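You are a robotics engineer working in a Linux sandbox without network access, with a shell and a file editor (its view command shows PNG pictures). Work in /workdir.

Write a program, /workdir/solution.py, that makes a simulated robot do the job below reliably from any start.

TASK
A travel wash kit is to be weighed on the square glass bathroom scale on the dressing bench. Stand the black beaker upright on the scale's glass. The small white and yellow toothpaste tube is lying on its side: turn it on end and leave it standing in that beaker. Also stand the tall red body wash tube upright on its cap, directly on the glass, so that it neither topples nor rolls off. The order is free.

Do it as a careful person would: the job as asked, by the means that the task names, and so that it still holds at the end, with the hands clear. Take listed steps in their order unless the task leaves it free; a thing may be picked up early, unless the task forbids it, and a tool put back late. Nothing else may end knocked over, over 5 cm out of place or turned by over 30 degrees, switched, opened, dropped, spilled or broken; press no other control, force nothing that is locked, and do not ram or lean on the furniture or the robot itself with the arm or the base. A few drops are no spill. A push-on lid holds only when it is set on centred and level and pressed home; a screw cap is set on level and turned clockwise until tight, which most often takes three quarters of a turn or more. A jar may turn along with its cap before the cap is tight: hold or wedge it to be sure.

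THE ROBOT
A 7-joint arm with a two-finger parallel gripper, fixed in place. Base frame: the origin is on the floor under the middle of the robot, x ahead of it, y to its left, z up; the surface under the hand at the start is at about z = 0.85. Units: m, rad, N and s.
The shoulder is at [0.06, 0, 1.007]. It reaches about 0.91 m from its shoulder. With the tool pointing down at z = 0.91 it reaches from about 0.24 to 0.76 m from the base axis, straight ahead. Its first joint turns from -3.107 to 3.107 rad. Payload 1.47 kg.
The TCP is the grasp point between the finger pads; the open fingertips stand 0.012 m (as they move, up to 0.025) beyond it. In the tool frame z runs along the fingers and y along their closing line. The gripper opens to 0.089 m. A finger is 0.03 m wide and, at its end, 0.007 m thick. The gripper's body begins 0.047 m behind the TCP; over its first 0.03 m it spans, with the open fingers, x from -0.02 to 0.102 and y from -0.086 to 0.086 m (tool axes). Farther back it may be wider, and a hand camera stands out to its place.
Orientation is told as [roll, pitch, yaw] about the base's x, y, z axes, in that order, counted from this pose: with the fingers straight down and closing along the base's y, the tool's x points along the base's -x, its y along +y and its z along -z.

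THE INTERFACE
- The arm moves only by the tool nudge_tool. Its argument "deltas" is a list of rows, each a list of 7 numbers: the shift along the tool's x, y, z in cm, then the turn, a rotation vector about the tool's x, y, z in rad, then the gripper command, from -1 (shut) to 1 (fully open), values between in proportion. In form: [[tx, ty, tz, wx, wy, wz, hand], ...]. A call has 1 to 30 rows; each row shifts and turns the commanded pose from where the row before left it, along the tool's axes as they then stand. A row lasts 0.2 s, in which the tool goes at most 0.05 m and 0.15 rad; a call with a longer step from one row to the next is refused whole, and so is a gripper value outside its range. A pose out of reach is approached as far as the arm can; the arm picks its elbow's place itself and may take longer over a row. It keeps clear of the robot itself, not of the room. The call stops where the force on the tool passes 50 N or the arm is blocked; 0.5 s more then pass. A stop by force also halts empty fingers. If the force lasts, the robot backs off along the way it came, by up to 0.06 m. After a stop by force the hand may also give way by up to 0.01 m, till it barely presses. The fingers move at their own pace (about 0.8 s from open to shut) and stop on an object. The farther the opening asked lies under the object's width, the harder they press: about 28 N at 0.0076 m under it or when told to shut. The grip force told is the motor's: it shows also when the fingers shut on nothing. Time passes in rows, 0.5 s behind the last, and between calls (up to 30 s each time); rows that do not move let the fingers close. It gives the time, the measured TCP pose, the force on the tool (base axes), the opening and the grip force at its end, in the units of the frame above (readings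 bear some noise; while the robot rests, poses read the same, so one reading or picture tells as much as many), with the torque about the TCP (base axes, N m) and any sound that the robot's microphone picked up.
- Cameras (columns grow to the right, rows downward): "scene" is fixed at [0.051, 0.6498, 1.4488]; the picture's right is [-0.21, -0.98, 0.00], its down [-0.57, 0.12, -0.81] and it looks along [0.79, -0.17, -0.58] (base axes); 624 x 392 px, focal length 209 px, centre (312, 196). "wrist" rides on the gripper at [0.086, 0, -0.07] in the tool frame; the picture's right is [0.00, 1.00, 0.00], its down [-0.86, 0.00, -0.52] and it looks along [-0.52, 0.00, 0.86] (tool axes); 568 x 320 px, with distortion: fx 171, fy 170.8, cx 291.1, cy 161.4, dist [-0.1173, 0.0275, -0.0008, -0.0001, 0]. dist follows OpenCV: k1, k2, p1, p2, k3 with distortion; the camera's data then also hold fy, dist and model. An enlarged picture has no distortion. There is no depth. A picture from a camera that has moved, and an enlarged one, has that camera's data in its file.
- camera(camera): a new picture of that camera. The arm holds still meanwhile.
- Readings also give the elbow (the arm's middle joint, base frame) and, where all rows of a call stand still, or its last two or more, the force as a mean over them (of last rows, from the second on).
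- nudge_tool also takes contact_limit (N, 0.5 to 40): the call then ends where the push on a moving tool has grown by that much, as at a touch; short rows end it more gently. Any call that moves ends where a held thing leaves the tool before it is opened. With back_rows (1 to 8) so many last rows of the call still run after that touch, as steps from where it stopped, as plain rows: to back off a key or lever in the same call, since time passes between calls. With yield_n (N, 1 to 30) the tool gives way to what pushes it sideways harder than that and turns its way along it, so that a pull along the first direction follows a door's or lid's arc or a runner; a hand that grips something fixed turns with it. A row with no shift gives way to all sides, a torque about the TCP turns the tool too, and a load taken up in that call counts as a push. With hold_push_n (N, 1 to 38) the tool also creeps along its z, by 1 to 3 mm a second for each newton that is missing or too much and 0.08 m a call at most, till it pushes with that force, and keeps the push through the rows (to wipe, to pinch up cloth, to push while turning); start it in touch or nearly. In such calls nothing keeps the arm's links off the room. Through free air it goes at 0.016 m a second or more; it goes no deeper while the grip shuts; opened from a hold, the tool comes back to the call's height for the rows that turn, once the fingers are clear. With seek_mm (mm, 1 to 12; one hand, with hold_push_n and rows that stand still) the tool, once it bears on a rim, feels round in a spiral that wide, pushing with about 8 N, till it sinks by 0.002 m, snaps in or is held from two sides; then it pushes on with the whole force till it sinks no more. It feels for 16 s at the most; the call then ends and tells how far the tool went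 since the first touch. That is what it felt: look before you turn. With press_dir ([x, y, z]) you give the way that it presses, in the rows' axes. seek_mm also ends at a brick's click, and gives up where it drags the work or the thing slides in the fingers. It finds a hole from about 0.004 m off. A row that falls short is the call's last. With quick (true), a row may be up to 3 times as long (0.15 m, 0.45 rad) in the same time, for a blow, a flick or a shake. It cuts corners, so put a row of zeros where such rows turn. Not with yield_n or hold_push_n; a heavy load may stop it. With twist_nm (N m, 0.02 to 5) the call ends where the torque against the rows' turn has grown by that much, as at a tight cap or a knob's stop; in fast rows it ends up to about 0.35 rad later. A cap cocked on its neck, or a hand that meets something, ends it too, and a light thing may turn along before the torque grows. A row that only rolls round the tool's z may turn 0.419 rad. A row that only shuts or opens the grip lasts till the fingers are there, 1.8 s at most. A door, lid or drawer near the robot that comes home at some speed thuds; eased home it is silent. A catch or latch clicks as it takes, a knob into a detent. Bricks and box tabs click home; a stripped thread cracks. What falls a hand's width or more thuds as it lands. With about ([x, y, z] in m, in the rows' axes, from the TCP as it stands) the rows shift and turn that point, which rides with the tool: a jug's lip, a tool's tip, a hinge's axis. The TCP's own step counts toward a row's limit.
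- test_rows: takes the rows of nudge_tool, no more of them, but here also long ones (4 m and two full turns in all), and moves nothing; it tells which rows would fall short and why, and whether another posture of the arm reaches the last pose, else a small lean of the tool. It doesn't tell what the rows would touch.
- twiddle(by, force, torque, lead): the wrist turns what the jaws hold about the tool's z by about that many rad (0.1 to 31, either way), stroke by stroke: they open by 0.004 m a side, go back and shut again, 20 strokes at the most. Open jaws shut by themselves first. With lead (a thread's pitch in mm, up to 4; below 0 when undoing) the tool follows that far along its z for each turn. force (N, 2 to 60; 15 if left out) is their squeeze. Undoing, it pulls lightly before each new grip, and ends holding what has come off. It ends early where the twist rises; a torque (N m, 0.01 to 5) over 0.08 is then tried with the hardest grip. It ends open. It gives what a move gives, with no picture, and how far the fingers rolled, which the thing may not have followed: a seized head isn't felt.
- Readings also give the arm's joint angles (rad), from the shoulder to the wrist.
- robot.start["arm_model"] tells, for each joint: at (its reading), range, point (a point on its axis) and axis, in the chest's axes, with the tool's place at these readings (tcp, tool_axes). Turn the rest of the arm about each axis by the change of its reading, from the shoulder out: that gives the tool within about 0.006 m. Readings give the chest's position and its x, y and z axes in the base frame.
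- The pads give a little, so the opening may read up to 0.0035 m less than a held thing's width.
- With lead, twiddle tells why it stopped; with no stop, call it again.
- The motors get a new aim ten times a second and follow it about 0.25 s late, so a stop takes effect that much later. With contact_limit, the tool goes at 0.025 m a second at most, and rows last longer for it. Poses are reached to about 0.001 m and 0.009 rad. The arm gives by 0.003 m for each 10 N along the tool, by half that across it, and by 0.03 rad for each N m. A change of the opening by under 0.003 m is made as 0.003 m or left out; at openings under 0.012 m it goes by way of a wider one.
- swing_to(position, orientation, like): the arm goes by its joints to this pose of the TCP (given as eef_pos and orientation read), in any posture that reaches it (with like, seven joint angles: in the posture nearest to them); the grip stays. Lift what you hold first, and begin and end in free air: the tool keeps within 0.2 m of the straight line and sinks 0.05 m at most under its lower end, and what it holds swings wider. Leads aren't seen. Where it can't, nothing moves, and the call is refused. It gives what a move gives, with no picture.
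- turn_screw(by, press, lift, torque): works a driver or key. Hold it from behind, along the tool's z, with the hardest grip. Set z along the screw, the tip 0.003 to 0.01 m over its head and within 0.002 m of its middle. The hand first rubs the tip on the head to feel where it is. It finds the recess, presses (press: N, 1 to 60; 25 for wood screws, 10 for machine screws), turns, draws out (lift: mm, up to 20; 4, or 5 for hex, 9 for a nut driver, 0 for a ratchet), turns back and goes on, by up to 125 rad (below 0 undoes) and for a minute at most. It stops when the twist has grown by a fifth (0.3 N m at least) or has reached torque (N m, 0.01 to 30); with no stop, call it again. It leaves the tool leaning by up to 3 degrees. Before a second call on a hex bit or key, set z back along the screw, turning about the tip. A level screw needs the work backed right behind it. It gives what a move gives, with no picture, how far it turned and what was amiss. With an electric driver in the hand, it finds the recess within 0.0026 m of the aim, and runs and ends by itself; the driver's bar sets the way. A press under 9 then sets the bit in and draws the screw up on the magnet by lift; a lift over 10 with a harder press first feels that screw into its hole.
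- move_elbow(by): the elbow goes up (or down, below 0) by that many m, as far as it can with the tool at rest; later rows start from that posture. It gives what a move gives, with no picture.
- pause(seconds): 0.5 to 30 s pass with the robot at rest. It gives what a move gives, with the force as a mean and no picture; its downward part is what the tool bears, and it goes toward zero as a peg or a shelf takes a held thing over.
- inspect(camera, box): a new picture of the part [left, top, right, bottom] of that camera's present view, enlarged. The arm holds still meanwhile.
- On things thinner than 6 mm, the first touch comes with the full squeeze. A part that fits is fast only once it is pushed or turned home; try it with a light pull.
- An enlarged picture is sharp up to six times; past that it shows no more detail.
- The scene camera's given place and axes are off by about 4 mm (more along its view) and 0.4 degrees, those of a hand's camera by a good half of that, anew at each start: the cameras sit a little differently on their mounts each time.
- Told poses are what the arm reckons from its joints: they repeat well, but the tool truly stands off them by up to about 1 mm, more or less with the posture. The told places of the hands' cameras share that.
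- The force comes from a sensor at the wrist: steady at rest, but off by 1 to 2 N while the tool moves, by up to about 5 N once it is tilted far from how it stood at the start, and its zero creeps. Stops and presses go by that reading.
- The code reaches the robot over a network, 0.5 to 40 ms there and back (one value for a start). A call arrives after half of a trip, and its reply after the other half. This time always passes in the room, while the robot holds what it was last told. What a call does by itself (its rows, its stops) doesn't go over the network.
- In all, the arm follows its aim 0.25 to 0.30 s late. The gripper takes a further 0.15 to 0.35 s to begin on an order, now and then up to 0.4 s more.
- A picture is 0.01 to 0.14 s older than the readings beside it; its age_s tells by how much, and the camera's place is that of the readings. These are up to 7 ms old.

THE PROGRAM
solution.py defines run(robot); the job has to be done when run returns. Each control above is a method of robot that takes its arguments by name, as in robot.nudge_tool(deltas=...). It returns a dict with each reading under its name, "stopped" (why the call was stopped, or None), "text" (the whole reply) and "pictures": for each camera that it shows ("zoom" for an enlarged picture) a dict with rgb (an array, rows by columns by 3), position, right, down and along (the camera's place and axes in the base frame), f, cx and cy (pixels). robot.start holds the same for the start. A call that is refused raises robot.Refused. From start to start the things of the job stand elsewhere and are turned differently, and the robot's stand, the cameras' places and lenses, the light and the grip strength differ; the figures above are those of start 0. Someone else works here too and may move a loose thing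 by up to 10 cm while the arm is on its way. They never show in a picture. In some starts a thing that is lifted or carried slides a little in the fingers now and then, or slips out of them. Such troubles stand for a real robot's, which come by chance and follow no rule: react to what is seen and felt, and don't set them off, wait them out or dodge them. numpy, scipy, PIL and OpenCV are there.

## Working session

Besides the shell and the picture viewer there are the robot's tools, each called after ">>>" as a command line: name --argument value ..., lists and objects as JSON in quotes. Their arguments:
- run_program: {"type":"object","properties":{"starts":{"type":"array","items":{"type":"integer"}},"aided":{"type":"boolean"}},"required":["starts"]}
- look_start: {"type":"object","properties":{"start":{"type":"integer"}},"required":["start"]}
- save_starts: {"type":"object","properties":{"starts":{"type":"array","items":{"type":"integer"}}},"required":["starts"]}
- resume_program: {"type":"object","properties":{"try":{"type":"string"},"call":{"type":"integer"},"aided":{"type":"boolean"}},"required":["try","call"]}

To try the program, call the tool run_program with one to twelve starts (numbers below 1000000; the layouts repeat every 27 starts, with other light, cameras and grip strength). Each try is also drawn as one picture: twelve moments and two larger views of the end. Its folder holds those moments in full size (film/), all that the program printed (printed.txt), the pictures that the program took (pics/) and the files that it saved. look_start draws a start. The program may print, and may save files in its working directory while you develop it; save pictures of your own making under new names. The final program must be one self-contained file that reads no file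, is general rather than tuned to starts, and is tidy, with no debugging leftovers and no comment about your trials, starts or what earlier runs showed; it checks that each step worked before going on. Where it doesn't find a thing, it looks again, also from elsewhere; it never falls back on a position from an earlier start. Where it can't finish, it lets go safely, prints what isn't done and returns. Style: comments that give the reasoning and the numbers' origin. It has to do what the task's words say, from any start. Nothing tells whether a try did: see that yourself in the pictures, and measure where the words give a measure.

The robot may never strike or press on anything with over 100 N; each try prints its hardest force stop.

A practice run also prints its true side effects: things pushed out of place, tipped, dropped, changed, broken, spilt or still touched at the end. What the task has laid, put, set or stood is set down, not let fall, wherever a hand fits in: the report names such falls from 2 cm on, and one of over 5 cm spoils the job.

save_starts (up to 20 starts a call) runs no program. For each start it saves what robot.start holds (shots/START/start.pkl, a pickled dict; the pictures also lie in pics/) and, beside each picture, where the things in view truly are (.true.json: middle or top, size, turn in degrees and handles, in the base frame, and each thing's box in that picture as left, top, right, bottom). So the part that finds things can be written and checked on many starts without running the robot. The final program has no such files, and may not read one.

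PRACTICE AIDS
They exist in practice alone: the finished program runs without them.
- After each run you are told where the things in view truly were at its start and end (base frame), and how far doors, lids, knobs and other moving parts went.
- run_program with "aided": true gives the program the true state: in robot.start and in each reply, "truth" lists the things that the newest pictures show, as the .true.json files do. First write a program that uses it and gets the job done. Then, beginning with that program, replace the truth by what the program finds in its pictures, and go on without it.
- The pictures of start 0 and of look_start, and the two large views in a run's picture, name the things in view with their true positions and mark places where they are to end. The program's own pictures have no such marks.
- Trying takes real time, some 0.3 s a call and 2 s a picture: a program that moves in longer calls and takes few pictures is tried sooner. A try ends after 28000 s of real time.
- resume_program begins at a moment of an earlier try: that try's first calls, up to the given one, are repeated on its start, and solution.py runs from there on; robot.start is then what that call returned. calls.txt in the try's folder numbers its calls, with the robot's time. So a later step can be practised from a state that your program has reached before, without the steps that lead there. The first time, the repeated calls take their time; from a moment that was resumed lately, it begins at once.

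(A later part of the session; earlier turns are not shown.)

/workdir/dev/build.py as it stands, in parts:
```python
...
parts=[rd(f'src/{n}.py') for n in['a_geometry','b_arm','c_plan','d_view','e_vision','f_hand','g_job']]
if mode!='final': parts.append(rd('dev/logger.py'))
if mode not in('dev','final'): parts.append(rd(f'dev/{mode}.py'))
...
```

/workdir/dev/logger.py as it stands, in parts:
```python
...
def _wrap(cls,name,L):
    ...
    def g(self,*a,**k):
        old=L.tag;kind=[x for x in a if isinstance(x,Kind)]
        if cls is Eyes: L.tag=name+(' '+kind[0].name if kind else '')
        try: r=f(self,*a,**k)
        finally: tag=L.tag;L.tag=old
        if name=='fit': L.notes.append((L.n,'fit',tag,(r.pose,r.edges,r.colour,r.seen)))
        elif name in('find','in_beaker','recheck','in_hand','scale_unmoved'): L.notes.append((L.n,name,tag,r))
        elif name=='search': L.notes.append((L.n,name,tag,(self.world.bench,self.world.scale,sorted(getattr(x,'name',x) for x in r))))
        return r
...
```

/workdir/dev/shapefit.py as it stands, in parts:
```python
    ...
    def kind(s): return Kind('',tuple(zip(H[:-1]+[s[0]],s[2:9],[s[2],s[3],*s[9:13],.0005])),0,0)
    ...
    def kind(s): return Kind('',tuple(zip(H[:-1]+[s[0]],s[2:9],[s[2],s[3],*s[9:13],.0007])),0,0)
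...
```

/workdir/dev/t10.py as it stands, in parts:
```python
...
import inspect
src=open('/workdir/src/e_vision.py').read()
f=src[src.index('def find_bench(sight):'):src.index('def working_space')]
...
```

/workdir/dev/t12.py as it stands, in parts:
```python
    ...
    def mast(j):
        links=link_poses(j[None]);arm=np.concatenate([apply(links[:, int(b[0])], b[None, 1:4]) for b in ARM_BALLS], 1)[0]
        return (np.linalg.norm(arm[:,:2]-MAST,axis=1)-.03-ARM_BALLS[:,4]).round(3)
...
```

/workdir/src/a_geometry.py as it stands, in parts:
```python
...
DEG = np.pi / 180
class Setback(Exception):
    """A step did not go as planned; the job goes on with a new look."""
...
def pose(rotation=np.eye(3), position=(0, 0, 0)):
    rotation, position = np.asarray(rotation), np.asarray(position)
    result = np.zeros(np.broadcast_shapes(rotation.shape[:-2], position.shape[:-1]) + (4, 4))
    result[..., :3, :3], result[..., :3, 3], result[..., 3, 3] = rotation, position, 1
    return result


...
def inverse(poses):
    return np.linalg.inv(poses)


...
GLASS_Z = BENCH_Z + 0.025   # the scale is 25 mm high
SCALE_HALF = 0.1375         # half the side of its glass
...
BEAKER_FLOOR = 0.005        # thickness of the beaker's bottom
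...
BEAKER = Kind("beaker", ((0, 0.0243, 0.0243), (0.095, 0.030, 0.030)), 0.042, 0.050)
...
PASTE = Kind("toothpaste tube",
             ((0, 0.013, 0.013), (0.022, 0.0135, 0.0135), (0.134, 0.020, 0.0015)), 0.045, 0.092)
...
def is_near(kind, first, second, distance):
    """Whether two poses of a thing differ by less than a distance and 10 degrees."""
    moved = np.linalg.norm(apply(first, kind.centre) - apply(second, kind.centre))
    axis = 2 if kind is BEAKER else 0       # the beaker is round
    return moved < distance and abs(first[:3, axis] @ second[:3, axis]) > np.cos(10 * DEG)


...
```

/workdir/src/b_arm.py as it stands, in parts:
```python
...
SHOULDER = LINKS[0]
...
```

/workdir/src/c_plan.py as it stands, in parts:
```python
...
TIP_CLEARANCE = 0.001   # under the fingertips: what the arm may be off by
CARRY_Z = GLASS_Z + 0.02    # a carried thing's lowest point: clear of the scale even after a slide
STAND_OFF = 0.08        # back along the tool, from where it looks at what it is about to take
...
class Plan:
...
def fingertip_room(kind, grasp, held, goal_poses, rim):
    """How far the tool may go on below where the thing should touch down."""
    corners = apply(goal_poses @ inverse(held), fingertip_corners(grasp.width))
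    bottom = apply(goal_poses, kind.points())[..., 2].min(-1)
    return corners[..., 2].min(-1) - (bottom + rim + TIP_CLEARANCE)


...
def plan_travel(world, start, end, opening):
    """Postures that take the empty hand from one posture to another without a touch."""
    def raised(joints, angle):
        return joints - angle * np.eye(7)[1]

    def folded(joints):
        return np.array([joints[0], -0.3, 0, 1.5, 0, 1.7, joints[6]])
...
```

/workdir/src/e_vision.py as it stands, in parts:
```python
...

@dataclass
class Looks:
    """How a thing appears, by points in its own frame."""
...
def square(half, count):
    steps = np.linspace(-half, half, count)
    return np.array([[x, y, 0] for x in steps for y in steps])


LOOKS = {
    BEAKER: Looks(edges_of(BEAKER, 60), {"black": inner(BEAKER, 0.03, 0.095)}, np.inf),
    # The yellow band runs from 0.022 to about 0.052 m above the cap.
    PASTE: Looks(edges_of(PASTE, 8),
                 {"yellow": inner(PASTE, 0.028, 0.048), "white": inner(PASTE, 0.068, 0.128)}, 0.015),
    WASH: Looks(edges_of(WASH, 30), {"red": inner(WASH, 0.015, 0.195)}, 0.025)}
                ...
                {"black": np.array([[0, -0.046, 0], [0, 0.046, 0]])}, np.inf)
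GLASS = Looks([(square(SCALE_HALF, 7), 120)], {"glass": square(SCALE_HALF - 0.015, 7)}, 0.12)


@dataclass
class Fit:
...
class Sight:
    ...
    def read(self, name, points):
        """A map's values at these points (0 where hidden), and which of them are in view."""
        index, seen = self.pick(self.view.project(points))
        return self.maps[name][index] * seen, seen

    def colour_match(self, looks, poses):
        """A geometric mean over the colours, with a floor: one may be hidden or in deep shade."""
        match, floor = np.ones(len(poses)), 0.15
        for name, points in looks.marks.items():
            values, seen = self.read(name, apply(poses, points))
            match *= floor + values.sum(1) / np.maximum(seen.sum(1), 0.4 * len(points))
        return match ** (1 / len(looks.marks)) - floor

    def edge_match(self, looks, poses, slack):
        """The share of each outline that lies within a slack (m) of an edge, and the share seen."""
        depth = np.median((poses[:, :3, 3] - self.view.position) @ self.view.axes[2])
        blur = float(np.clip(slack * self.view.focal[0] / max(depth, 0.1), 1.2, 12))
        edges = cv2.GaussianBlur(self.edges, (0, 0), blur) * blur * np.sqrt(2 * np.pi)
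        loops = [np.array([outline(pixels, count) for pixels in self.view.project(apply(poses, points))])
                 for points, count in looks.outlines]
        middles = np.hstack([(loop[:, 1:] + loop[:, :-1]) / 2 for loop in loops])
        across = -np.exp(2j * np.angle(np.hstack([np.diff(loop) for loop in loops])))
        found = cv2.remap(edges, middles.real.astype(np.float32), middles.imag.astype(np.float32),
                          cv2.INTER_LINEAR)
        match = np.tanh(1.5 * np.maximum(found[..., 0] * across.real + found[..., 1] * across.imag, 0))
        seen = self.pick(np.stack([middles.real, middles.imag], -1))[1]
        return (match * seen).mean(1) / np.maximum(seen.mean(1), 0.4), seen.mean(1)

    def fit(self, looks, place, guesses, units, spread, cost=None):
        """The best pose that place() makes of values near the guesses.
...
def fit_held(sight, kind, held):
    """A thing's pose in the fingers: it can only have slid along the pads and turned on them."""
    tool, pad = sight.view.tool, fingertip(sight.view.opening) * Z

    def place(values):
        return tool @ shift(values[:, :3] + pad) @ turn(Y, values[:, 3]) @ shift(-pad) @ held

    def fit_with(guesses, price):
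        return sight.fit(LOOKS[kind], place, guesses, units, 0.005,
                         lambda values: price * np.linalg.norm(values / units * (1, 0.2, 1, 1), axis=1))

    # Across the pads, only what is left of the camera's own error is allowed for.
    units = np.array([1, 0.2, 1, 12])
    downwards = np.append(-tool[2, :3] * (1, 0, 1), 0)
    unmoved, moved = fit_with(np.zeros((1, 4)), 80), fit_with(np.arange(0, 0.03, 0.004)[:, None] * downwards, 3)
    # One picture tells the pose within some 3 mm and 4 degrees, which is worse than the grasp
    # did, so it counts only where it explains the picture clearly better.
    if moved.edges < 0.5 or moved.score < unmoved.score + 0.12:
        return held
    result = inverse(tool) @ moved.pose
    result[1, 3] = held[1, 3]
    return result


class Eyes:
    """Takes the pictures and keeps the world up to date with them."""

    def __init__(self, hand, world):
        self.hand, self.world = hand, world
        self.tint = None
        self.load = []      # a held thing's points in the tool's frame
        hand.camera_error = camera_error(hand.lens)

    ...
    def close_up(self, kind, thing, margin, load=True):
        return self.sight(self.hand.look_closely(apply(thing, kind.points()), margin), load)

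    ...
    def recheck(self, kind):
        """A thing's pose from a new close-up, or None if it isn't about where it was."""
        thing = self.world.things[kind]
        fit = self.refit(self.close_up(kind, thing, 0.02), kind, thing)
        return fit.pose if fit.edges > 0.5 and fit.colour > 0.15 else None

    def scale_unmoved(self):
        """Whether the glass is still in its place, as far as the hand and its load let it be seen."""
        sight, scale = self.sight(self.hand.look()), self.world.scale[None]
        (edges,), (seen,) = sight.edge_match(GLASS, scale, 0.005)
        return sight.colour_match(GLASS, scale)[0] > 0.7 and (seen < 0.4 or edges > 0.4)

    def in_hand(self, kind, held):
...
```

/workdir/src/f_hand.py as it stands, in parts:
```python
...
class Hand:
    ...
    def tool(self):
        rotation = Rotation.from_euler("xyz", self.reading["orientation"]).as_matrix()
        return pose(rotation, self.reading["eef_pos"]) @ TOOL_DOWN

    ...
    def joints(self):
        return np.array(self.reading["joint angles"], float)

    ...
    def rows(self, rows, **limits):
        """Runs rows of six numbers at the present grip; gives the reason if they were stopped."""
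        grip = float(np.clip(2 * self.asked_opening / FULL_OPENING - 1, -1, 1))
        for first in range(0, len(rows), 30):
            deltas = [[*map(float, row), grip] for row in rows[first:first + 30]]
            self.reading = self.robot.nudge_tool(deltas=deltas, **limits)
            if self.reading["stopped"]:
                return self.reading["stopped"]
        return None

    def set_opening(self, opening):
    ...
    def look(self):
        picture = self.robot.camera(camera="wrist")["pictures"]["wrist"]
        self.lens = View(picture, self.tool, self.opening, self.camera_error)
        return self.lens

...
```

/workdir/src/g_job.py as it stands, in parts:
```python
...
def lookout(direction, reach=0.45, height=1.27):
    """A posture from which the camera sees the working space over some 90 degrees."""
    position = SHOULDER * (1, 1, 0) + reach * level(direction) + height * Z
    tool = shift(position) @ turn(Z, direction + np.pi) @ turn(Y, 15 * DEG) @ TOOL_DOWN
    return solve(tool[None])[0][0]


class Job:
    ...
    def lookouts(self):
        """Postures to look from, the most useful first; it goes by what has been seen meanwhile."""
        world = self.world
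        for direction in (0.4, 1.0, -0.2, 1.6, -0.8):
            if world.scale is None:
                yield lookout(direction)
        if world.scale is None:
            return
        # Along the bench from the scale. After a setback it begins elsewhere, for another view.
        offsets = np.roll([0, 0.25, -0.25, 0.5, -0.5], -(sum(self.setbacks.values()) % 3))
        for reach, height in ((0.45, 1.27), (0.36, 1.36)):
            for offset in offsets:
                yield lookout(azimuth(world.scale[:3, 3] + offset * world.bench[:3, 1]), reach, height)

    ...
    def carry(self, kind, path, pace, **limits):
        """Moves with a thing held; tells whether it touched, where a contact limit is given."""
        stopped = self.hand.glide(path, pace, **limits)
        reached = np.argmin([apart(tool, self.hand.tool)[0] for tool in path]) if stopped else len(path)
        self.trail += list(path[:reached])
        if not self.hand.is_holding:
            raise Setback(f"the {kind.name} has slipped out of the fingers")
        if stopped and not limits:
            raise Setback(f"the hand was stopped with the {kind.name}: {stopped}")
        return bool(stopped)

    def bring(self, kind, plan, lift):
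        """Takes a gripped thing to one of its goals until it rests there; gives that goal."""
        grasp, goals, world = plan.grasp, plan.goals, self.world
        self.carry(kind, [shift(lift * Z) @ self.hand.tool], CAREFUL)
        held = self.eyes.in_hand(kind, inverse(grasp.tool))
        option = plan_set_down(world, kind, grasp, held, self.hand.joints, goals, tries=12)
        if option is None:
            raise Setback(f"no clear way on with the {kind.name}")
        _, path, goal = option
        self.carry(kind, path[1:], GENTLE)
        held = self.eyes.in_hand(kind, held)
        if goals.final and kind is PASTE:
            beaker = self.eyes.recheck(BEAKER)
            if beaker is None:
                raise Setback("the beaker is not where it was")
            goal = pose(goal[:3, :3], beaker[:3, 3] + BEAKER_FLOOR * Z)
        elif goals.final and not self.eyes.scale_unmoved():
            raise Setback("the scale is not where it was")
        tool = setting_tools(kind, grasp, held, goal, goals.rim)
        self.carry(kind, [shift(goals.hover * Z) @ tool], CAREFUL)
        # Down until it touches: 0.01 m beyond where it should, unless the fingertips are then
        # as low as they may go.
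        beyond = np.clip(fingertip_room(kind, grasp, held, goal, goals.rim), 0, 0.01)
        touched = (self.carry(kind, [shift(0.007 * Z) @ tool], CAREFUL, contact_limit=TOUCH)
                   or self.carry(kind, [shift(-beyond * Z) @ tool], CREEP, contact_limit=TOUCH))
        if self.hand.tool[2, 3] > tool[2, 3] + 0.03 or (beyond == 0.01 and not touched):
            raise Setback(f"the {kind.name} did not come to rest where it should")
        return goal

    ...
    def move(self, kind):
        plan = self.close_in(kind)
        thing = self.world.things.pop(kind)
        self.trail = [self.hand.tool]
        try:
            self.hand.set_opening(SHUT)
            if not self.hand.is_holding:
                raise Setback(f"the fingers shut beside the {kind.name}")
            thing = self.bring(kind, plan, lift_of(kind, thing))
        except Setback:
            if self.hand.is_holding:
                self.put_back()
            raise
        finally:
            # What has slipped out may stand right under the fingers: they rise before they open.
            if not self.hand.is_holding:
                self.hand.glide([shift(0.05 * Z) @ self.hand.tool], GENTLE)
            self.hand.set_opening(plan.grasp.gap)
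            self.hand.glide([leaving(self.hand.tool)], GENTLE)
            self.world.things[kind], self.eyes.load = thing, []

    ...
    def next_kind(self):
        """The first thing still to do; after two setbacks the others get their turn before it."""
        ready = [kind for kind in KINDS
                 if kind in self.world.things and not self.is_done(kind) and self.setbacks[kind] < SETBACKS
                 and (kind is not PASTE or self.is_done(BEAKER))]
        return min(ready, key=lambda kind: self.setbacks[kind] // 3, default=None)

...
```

```bash
cd /workdir && python - <<'EOF'
def sub(path,old,new):
    s=open(path).read();assert s.count(old)==1,(path,old,s.count(old));open(path,'w').write(s.replace(old,new))
V='src/e_vision.py';J='src/g_job.py';H='src/f_hand.py';P='src/c_plan.py'
sub(V,'''        return fit.pose if fit.edges > 0.5 and fit.colour > 0.15 else None

    def scale_unmoved(self):
        """Whether the glass is still in its place, as far as the hand and its load let it be seen."""
        sight, scale = self.sight(self.hand.look()), self.world.scale[None]
        (edges,), (seen,) = sight.edge_match(GLASS, scale, 0.005)
        return sight.colour_match(GLASS, scale)[0] > 0.7 and (seen < 0.4 or edges > 0.4)
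''','''        # The hand's shadow dulls the colours; less proof will do where the thing was expected.
        needed = 0.8 if is_near(kind, fit.pose, thing, 0.015) else 1
        return fit.pose if fit.edges > 0.5 and fit.score > needed else None

    def scale_unmoved(self):
        """Whether the glass is still in its place, as far as the hand and its load let it be seen."""
        sight, scale = self.sight(self.hand.look()), self.world.scale[None]
        (edges,), (seen,) = sight.edge_match(GLASS, scale, 0.005)
        return sight.colour_match(GLASS, scale)[0] > 0.7 and (seen < LEAST_SEEN or edges > 0.4)

    def beaker_unmoved(self):
        """The same for the beaker, of whose outline as little as a fifth may be in view."""
        beaker = self.world.things[BEAKER]
        sight = self.close_up(BEAKER, beaker, 0.02)
        (edges,), (seen,) = sight.edge_match(LOOKS[BEAKER], beaker[None], 0.004)
        # In its place, 0.8 or more of that part lies on edges; 0.02 m away, about half.
        return seen < 0.1 or edges * max(seen, LEAST_SEEN) / seen > 0.7
''')
sub(V,'''@dataclass
class Fit:''','''LEAST_SEEN = 0.4    # shares are taken of at least this much of a thing, so a glimpse counts less


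@dataclass
class Fit:''')
sub(V,'''GLASS = Looks([(square(SCALE_HALF, 7), 120)], {"glass": square(SCALE_HALF - 0.015, 7)}, 0.12)


LEAST''','''GLASS = Looks([(square(SCALE_HALF, 7), 120)], {"glass": square(SCALE_HALF - 0.015, 7)}, 0.12)
LEAST''')
sub(V,'np.maximum(seen.sum(1), 0.4 * len(points))','np.maximum(seen.sum(1), LEAST_SEEN * len(points))')
sub(V,'np.maximum(seen.mean(1), 0.4), seen','np.maximum(seen.mean(1), LEAST_SEEN), seen')
s=open(V).read();a=s.index('    # Across the pads, only what is left');b=s.index('class Eyes:')
s=s[:a]+'''    # Across the pads, only what is left of the camera's own error is allowed for.
    units = np.array([1, 0.2, 1, 12])
    # One picture tells the pose less well than the grasp did, and the touch at the set-down makes
    # up for a small slide. So only a thing that is plainly elsewhere gets a new pose.
    if fit_with(np.zeros((1, 4)), 80).edges > 0.42:
        return held
    slides = np.arange(0, 0.03, 0.006)[:, None] * -tool[2, :3] * (1, 0, 1)
    moved = fit_with([[*slide, angle * DEG] for slide in slides for angle in range(-45, 46, 15)], 3)
    if moved.edges < 0.65:
        return held
    result = inverse(tool) @ moved.pose
    result[1, 3] = held[1, 3]
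    return result


'''+s[b:]
open(V,'w').write(s)

sub(P,'CARRY_Z = GLASS_Z + 0.02    #','CARRY_Z = GLASS_Z + 0.024   #')
sub(P,'''    def raised(joints, angle):
        return joints - angle * np.eye(7)[1]
''','''    def raised(joints, angle):
        # Tipped back by more than 0.3 rad, the upper arm would come close to the mast.
        return joints - np.clip(joints[1] + 0.3, 0, angle) * np.eye(7)[1]
''')
sub(H,'''            if self.reading["stopped"]:
                return self.reading["stopped"]
        return None
''','''            if self.reading["stopped"]:
                return self.reading["stopped"]
        return None
''')
sub(J,'''    position = SHOULDER * (1, 1, 0) + reach''','''    direction = min(direction, 1.5)     # farther round, the elbow would come close to the mast
    position = SHOULDER * (1, 1, 0) + reach''')
sub(J,'(0.4, 1.0, -0.2, 1.6, -0.8)','(0.4, 1.0, -0.2, 1.5, -0.8)')
sub(J,'''        if not self.hand.is_holding:
            raise Setback(f"the {kind.name} has slipped out of the fingers")
''','''        if "left the tool" in (stopped or "") or not self.hand.is_holding:
            self.hand.rows(np.zeros((4, 6)))    # in 0.8 s the fingers shut on whatever is left
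            raise Setback(f"the {kind.name} has slipped in the fingers")
''')
sub(J,'''        if goals.final and kind is PASTE:
            beaker = self.eyes.recheck(BEAKER)
            if beaker is None:
                raise Setback("the beaker is not where it was")
            goal = pose(goal[:3, :3], beaker[:3, 3] + BEAKER_FLOOR * Z)
        elif goals.final and not self.eyes.scale_unmoved():
            raise Setback("the scale is not where it was")
''','''        unmoved = self.eyes.beaker_unmoved if kind is PASTE else self.eyes.scale_unmoved
        if goals.final and not unmoved():
            raise Setback(f"the place for the {kind.name} is not as it was")
''')
sub(J,'''        # Down until it touches: 0.01 m beyond where it should, unless the fingertips are then
        # as low as they may go.
        beyond = np.clip(fingertip_room(kind, grasp, held, goal, goals.rim), 0, 0.01)
''','''        # Down until it touches: 0.02 m beyond where it should, unless the fingertips are then
        # as low as they may go.
        beyond = np.clip(fingertip_room(kind, grasp, held, goal, goals.rim), 0, 0.02)
''')
sub(J,'(beyond == 0.01 and not touched)','(beyond == 0.02 and not touched)')
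sub(J,'''            # What has slipped out may stand right under the fingers: they rise before they open.
            if not self.hand.is_holding:
''','''            # Empty fingers may have shut inside the beaker's mouth: they rise before they open.
            if kind is BEAKER and not self.hand.is_holding:
''')
sub(J,'after two setbacks the others','after three setbacks the others')
s=open('dev/logger.py').read().replace("'scale_unmoved')","'scale_unmoved','beaker_unmoved')");open('dev/logger.py','w').write(s)
EOF
python dev/build.py dev && cd dev && python notes.py start62 55 70; python notes.py start62 105 120; cat plan_test.py
```

```text
55 nudge_tool t84 [0.482 0.277 1.073] op 0.0372 F [ 0.1 -0.3 -0.9] 
56 nudge_tool t88 [0.35  0.371 1.103] op 0.0372 F [ 0.7 -0.7 -0.8] 
57 inspect in_hand toothpaste tube [221, 0, 358, 264]
      fit in_hand toothpaste tube [0.329 0.384 0.99 ] up e0.58 c0.58 s0.84 err [-2.  3. -1.]
      fit in_hand toothpaste tube [0.322 0.388 0.994] up e0.72 c0.65 s0.86 err [-8.  5.  3.]
     in_hand toothpaste tube -> [0.097 0.    0.06 ]
58 inspect recheck beaker [0, 0, 568, 48]
      fit recheck beaker [0.328 0.384 0.875] up e0.59 c0.28 s0.26 err [ 0.  1. -1.]
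     recheck beaker -> [0.328 0.384 0.875]
59 nudge_tool t89 [0.354 0.37  1.103] op 0.0372 F [ 0.5 -0.5 -0.8] 
60 nudge_tool t90 [0.354 0.369 1.087] op 0.0236 F [ 0.3 -0.3 -0.3] stopped in row 4: the held thing left the tool; the commanded pose is now the measured one
61 nudge_tool t97 [0.547 0.226 1.032] op 0.0000 F [0.2 0.  0.1] 
62 nudge_tool t101 [0.706 0.098 0.924] op 0.0000 F [0.6 0.5 0.2] 
63 nudge_tool t103 [0.705 0.099 0.974] op 0.0000 F [ 0.6 -0.1  0.2] 
64 nudge_tool t104 [0.705 0.098 0.975] op 0.0620 F [0.8 0.1 0.1] 
65 nudge_tool t106 [0.702 0.121 1.035] op 0.0620 F [0.5 0.1 0.2] 
66 nudge_tool t107 [0.702 0.121 1.035] op 0.0888 F [0.5 0.1 0. ] 
67 swing_to t109 [0.599 0.21  1.181] op 0.0888 F [ 0.3 -0.1  0.1] 
68 swing_to t111 [0.432 0.253 1.27 ] op 0.0888 F [-0.2 -0.1  0.3] 
69 camera search 
      fit search [0.272 0.437 0.875] up e0.81 c0.94 s0.93 
      fit find beaker [0.336 0.376 0.875] up e0.74 c0.82 s1.00 err [ 1.  2. -1.]
      fit find beaker [0.819 0.262 0.85 ] up e0.21 c0.53 s0.40 err [ 484. -112.  -26.]
      fit find beaker [0.337 0.188 0.85 ] up e0.36 c0.97 s1.00 err [   2. -186.  -26.]
      fit find beaker [0.27  0.452 0.899] ly e0.52 c0.66 s1.00 err [-38.  39. -21.]
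      fit find beaker [0.383 0.365 0.899] ly e0.56 c0.75 s1.00 err [  4.   7. -21.]
      fit find beaker [0.384 0.366 0.899] ly e0.56 c0.75 s1.00 err [  4.   7. -21.]
70 inspect find beaker [179, 119, 274, 172]
      fit find beaker [0.335 0.376 0.875] up e0.83 c0.91 s1.00 err [ 0.  2. -1.]
      fit find beaker [0.377 0.357 0.899] ly e0.54 c0.88 s1.00 err [ -1.   2. -21.]
      fit find beaker [0.377 0.357 0.899] ly e0.54 c0.89 s1.00 err [ -1.   2. -21.]
      fit find beaker [0.247 0.428 0.899] ly e0.44 c0.80 s1.00 err [-47.  30. -21.]
     find beaker -> [0.335 0.376 0.875]
105 nudge_tool t164 [0.217 0.465 0.924] op 0.0372 F [-0.6 -0.1  0.4] 
106 inspect in_hand toothpaste tube [212, 0, 373, 270]
      fit in_hand toothpaste tube [0.316 0.522 0.91 ] ly e0.66 c0.90 s0.82 err [ 3.  3. -5.]
      fit in_hand toothpaste tube [0.317 0.522 0.906] ly e0.73 c0.90 s0.82 err [ 4.  3. -6.]
     in_hand toothpaste tube -> [0.103 0.    0.053]
107 nudge_tool t171 [0.303 0.431 1.101] op 0.0372 F [ 0.1 -0.2 -0.7] 
108 nudge_tool t175 [0.352 0.359 1.103] op 0.0372 F [ 0.  -0.6 -0.1] 
109 inspect in_hand toothpaste tube [212, 0, 373, 270]
      fit in_hand toothpaste tube [0.335 0.374 0.991] up e0.49 c0.58 s0.86 err [-2.  0. -4.]
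      fit in_hand toothpaste tube [0.324 0.388 0.997] up e0.79 c0.65 s0.84 err [-8.  8.  1.]
     in_hand toothpaste tube -> [0.092 0.    0.067]
110 inspect recheck beaker [0, 0, 568, 54]
      fit recheck beaker [0.336 0.373 0.875] up e0.55 c0.21 s0.24 err [ 1. -1. -1.]
     recheck beaker -> None
111 nudge_tool t182 [0.261 0.452 1.056] op 0.0372 F [-0.3 -0.4 -0.3] 
112 nudge_tool t186 [0.216 0.464 0.924] op 0.0372 F [-0.6  0.3  0.1] 
113 nudge_tool t188 [0.217 0.464 0.905] op 0.0372 F [-0.6  0.6  1.9] 
114 nudge_tool t189 [0.217 0.464 0.904] op 0.0628 F [-0.8  0.   0.7] 
115 nudge_tool t191 [0.195 0.451 0.974] op 0.0628 F [-0.6  0.   0.6] 
116 nudge_tool t192 [0.195 0.451 0.974] op 0.0888 F [-0.7  0.2  0.4] 
117 swing_to t193 [0.25  0.454 1.126] op 0.0888 F [-0.6  0.3  0.5] 
118 swing_to t195 [0.258 0.404 1.269] op 0.0888 F [-1.   0.1  0.2] 
119 camera search 
      fit search [0.271 0.437 0.875] up e0.79 c0.92 s1.00 
      fit find beaker [0.335 0.376 0.875] up e0.74 c1.00 s1.00 err [ 0.  2. -1.]
      fit find beaker [0.335 0.376 0.875] up e0.74 c1.00 s1.00 err [ 0.  2. -1.]
      fit find beaker [0.335 0.376 0.875] up e0.74 c1.00 s1.00 err [ 0.  2. -1.]
      fit find beaker [0.401 0.323 0.886] ly e0.55 c0.80 s1.00 err [ 30. -26. -19.]
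      fit find beaker [0.286 0.406 0.899] ly e0.48 c0.82 s1.00 err [-11.   4. -21.]
      fit find beaker [0.286 0.406 0.899] ly e0.48 c0.82 s1.00 err [-11.   4. -21.]
120 inspect find beaker [280, 111, 375, 164]
      fit find beaker [0.336 0.376 0.875] up e0.86 c0.99 s1.00 err [ 1.  2. -1.]
      fit find beaker [0.336 0.376 0.875] up e0.86 c0.99 s1.00 err [ 1.  2. -1.]
      fit find beaker [0.336 0.376 0.875] up e0.86 c0.99 s1.00 err [ 1.  2. -1.]
      fit find beaker [0.396 0.318 0.886] ly e0.51 c0.79 s1.00 err [ 27. -28. -19.]
      fit find beaker [0.298 0.413 0.899] ly e0.44 c0.79 s1.00 err [ -8.   2. -21.]
      fit find beaker [0.298 0.414 0.899] ly e0.44 c0.79 s1.00 err [ -8.   2. -21.]
     find beaker -> [0.336 0.376 0.875]
from data import *
import time
for i in (map(int,sys.argv[1:]) if sys.argv[1:] else range(27)):
    w=world_of(i,truth(i));out=f'{i}';t0=time.time()
    todo=list(KINDS)
    for step in range(6):
        if not todo:break
        k=todo[0]
        if k is PASTE and step==1:
            g=values_of(k,w.things[k]);w.things[k]=w.lying(k,g,g[:,2])[0]
        try: p=plan_move(w,k)
        except Setback as e: out+=f' | {e}';todo.pop(0);continue
        tool=w.things[k]@p.grasp.tool
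        q,_=solve((shift(lift_of(k,w.things[k])*Z)@tool)[None],p.start[None])
        c,path,goal=plan_set_down(w.without(k),k,p.grasp,inverse(p.grasp.tool),q[0],p.goals)
        out+=f' | {k.name[:4]}{"" if p.goals.final else " RELAY"} lean {np.degrees(np.arccos(-tool[2,2])):.0f} g{p.grasp.cost:.1f} s{strain(q[0]):.1f} c{c:.1f}'
        if k is PASTE: out+=' ov%.1f'%(1000*overlap(k,p.grasp.tool,p.grasp.width))
        w.things[k]=goal
        if p.goals.final: todo.pop(0)
    print(out,'%.0fs'%(time.time()-t0),flush=True)
```

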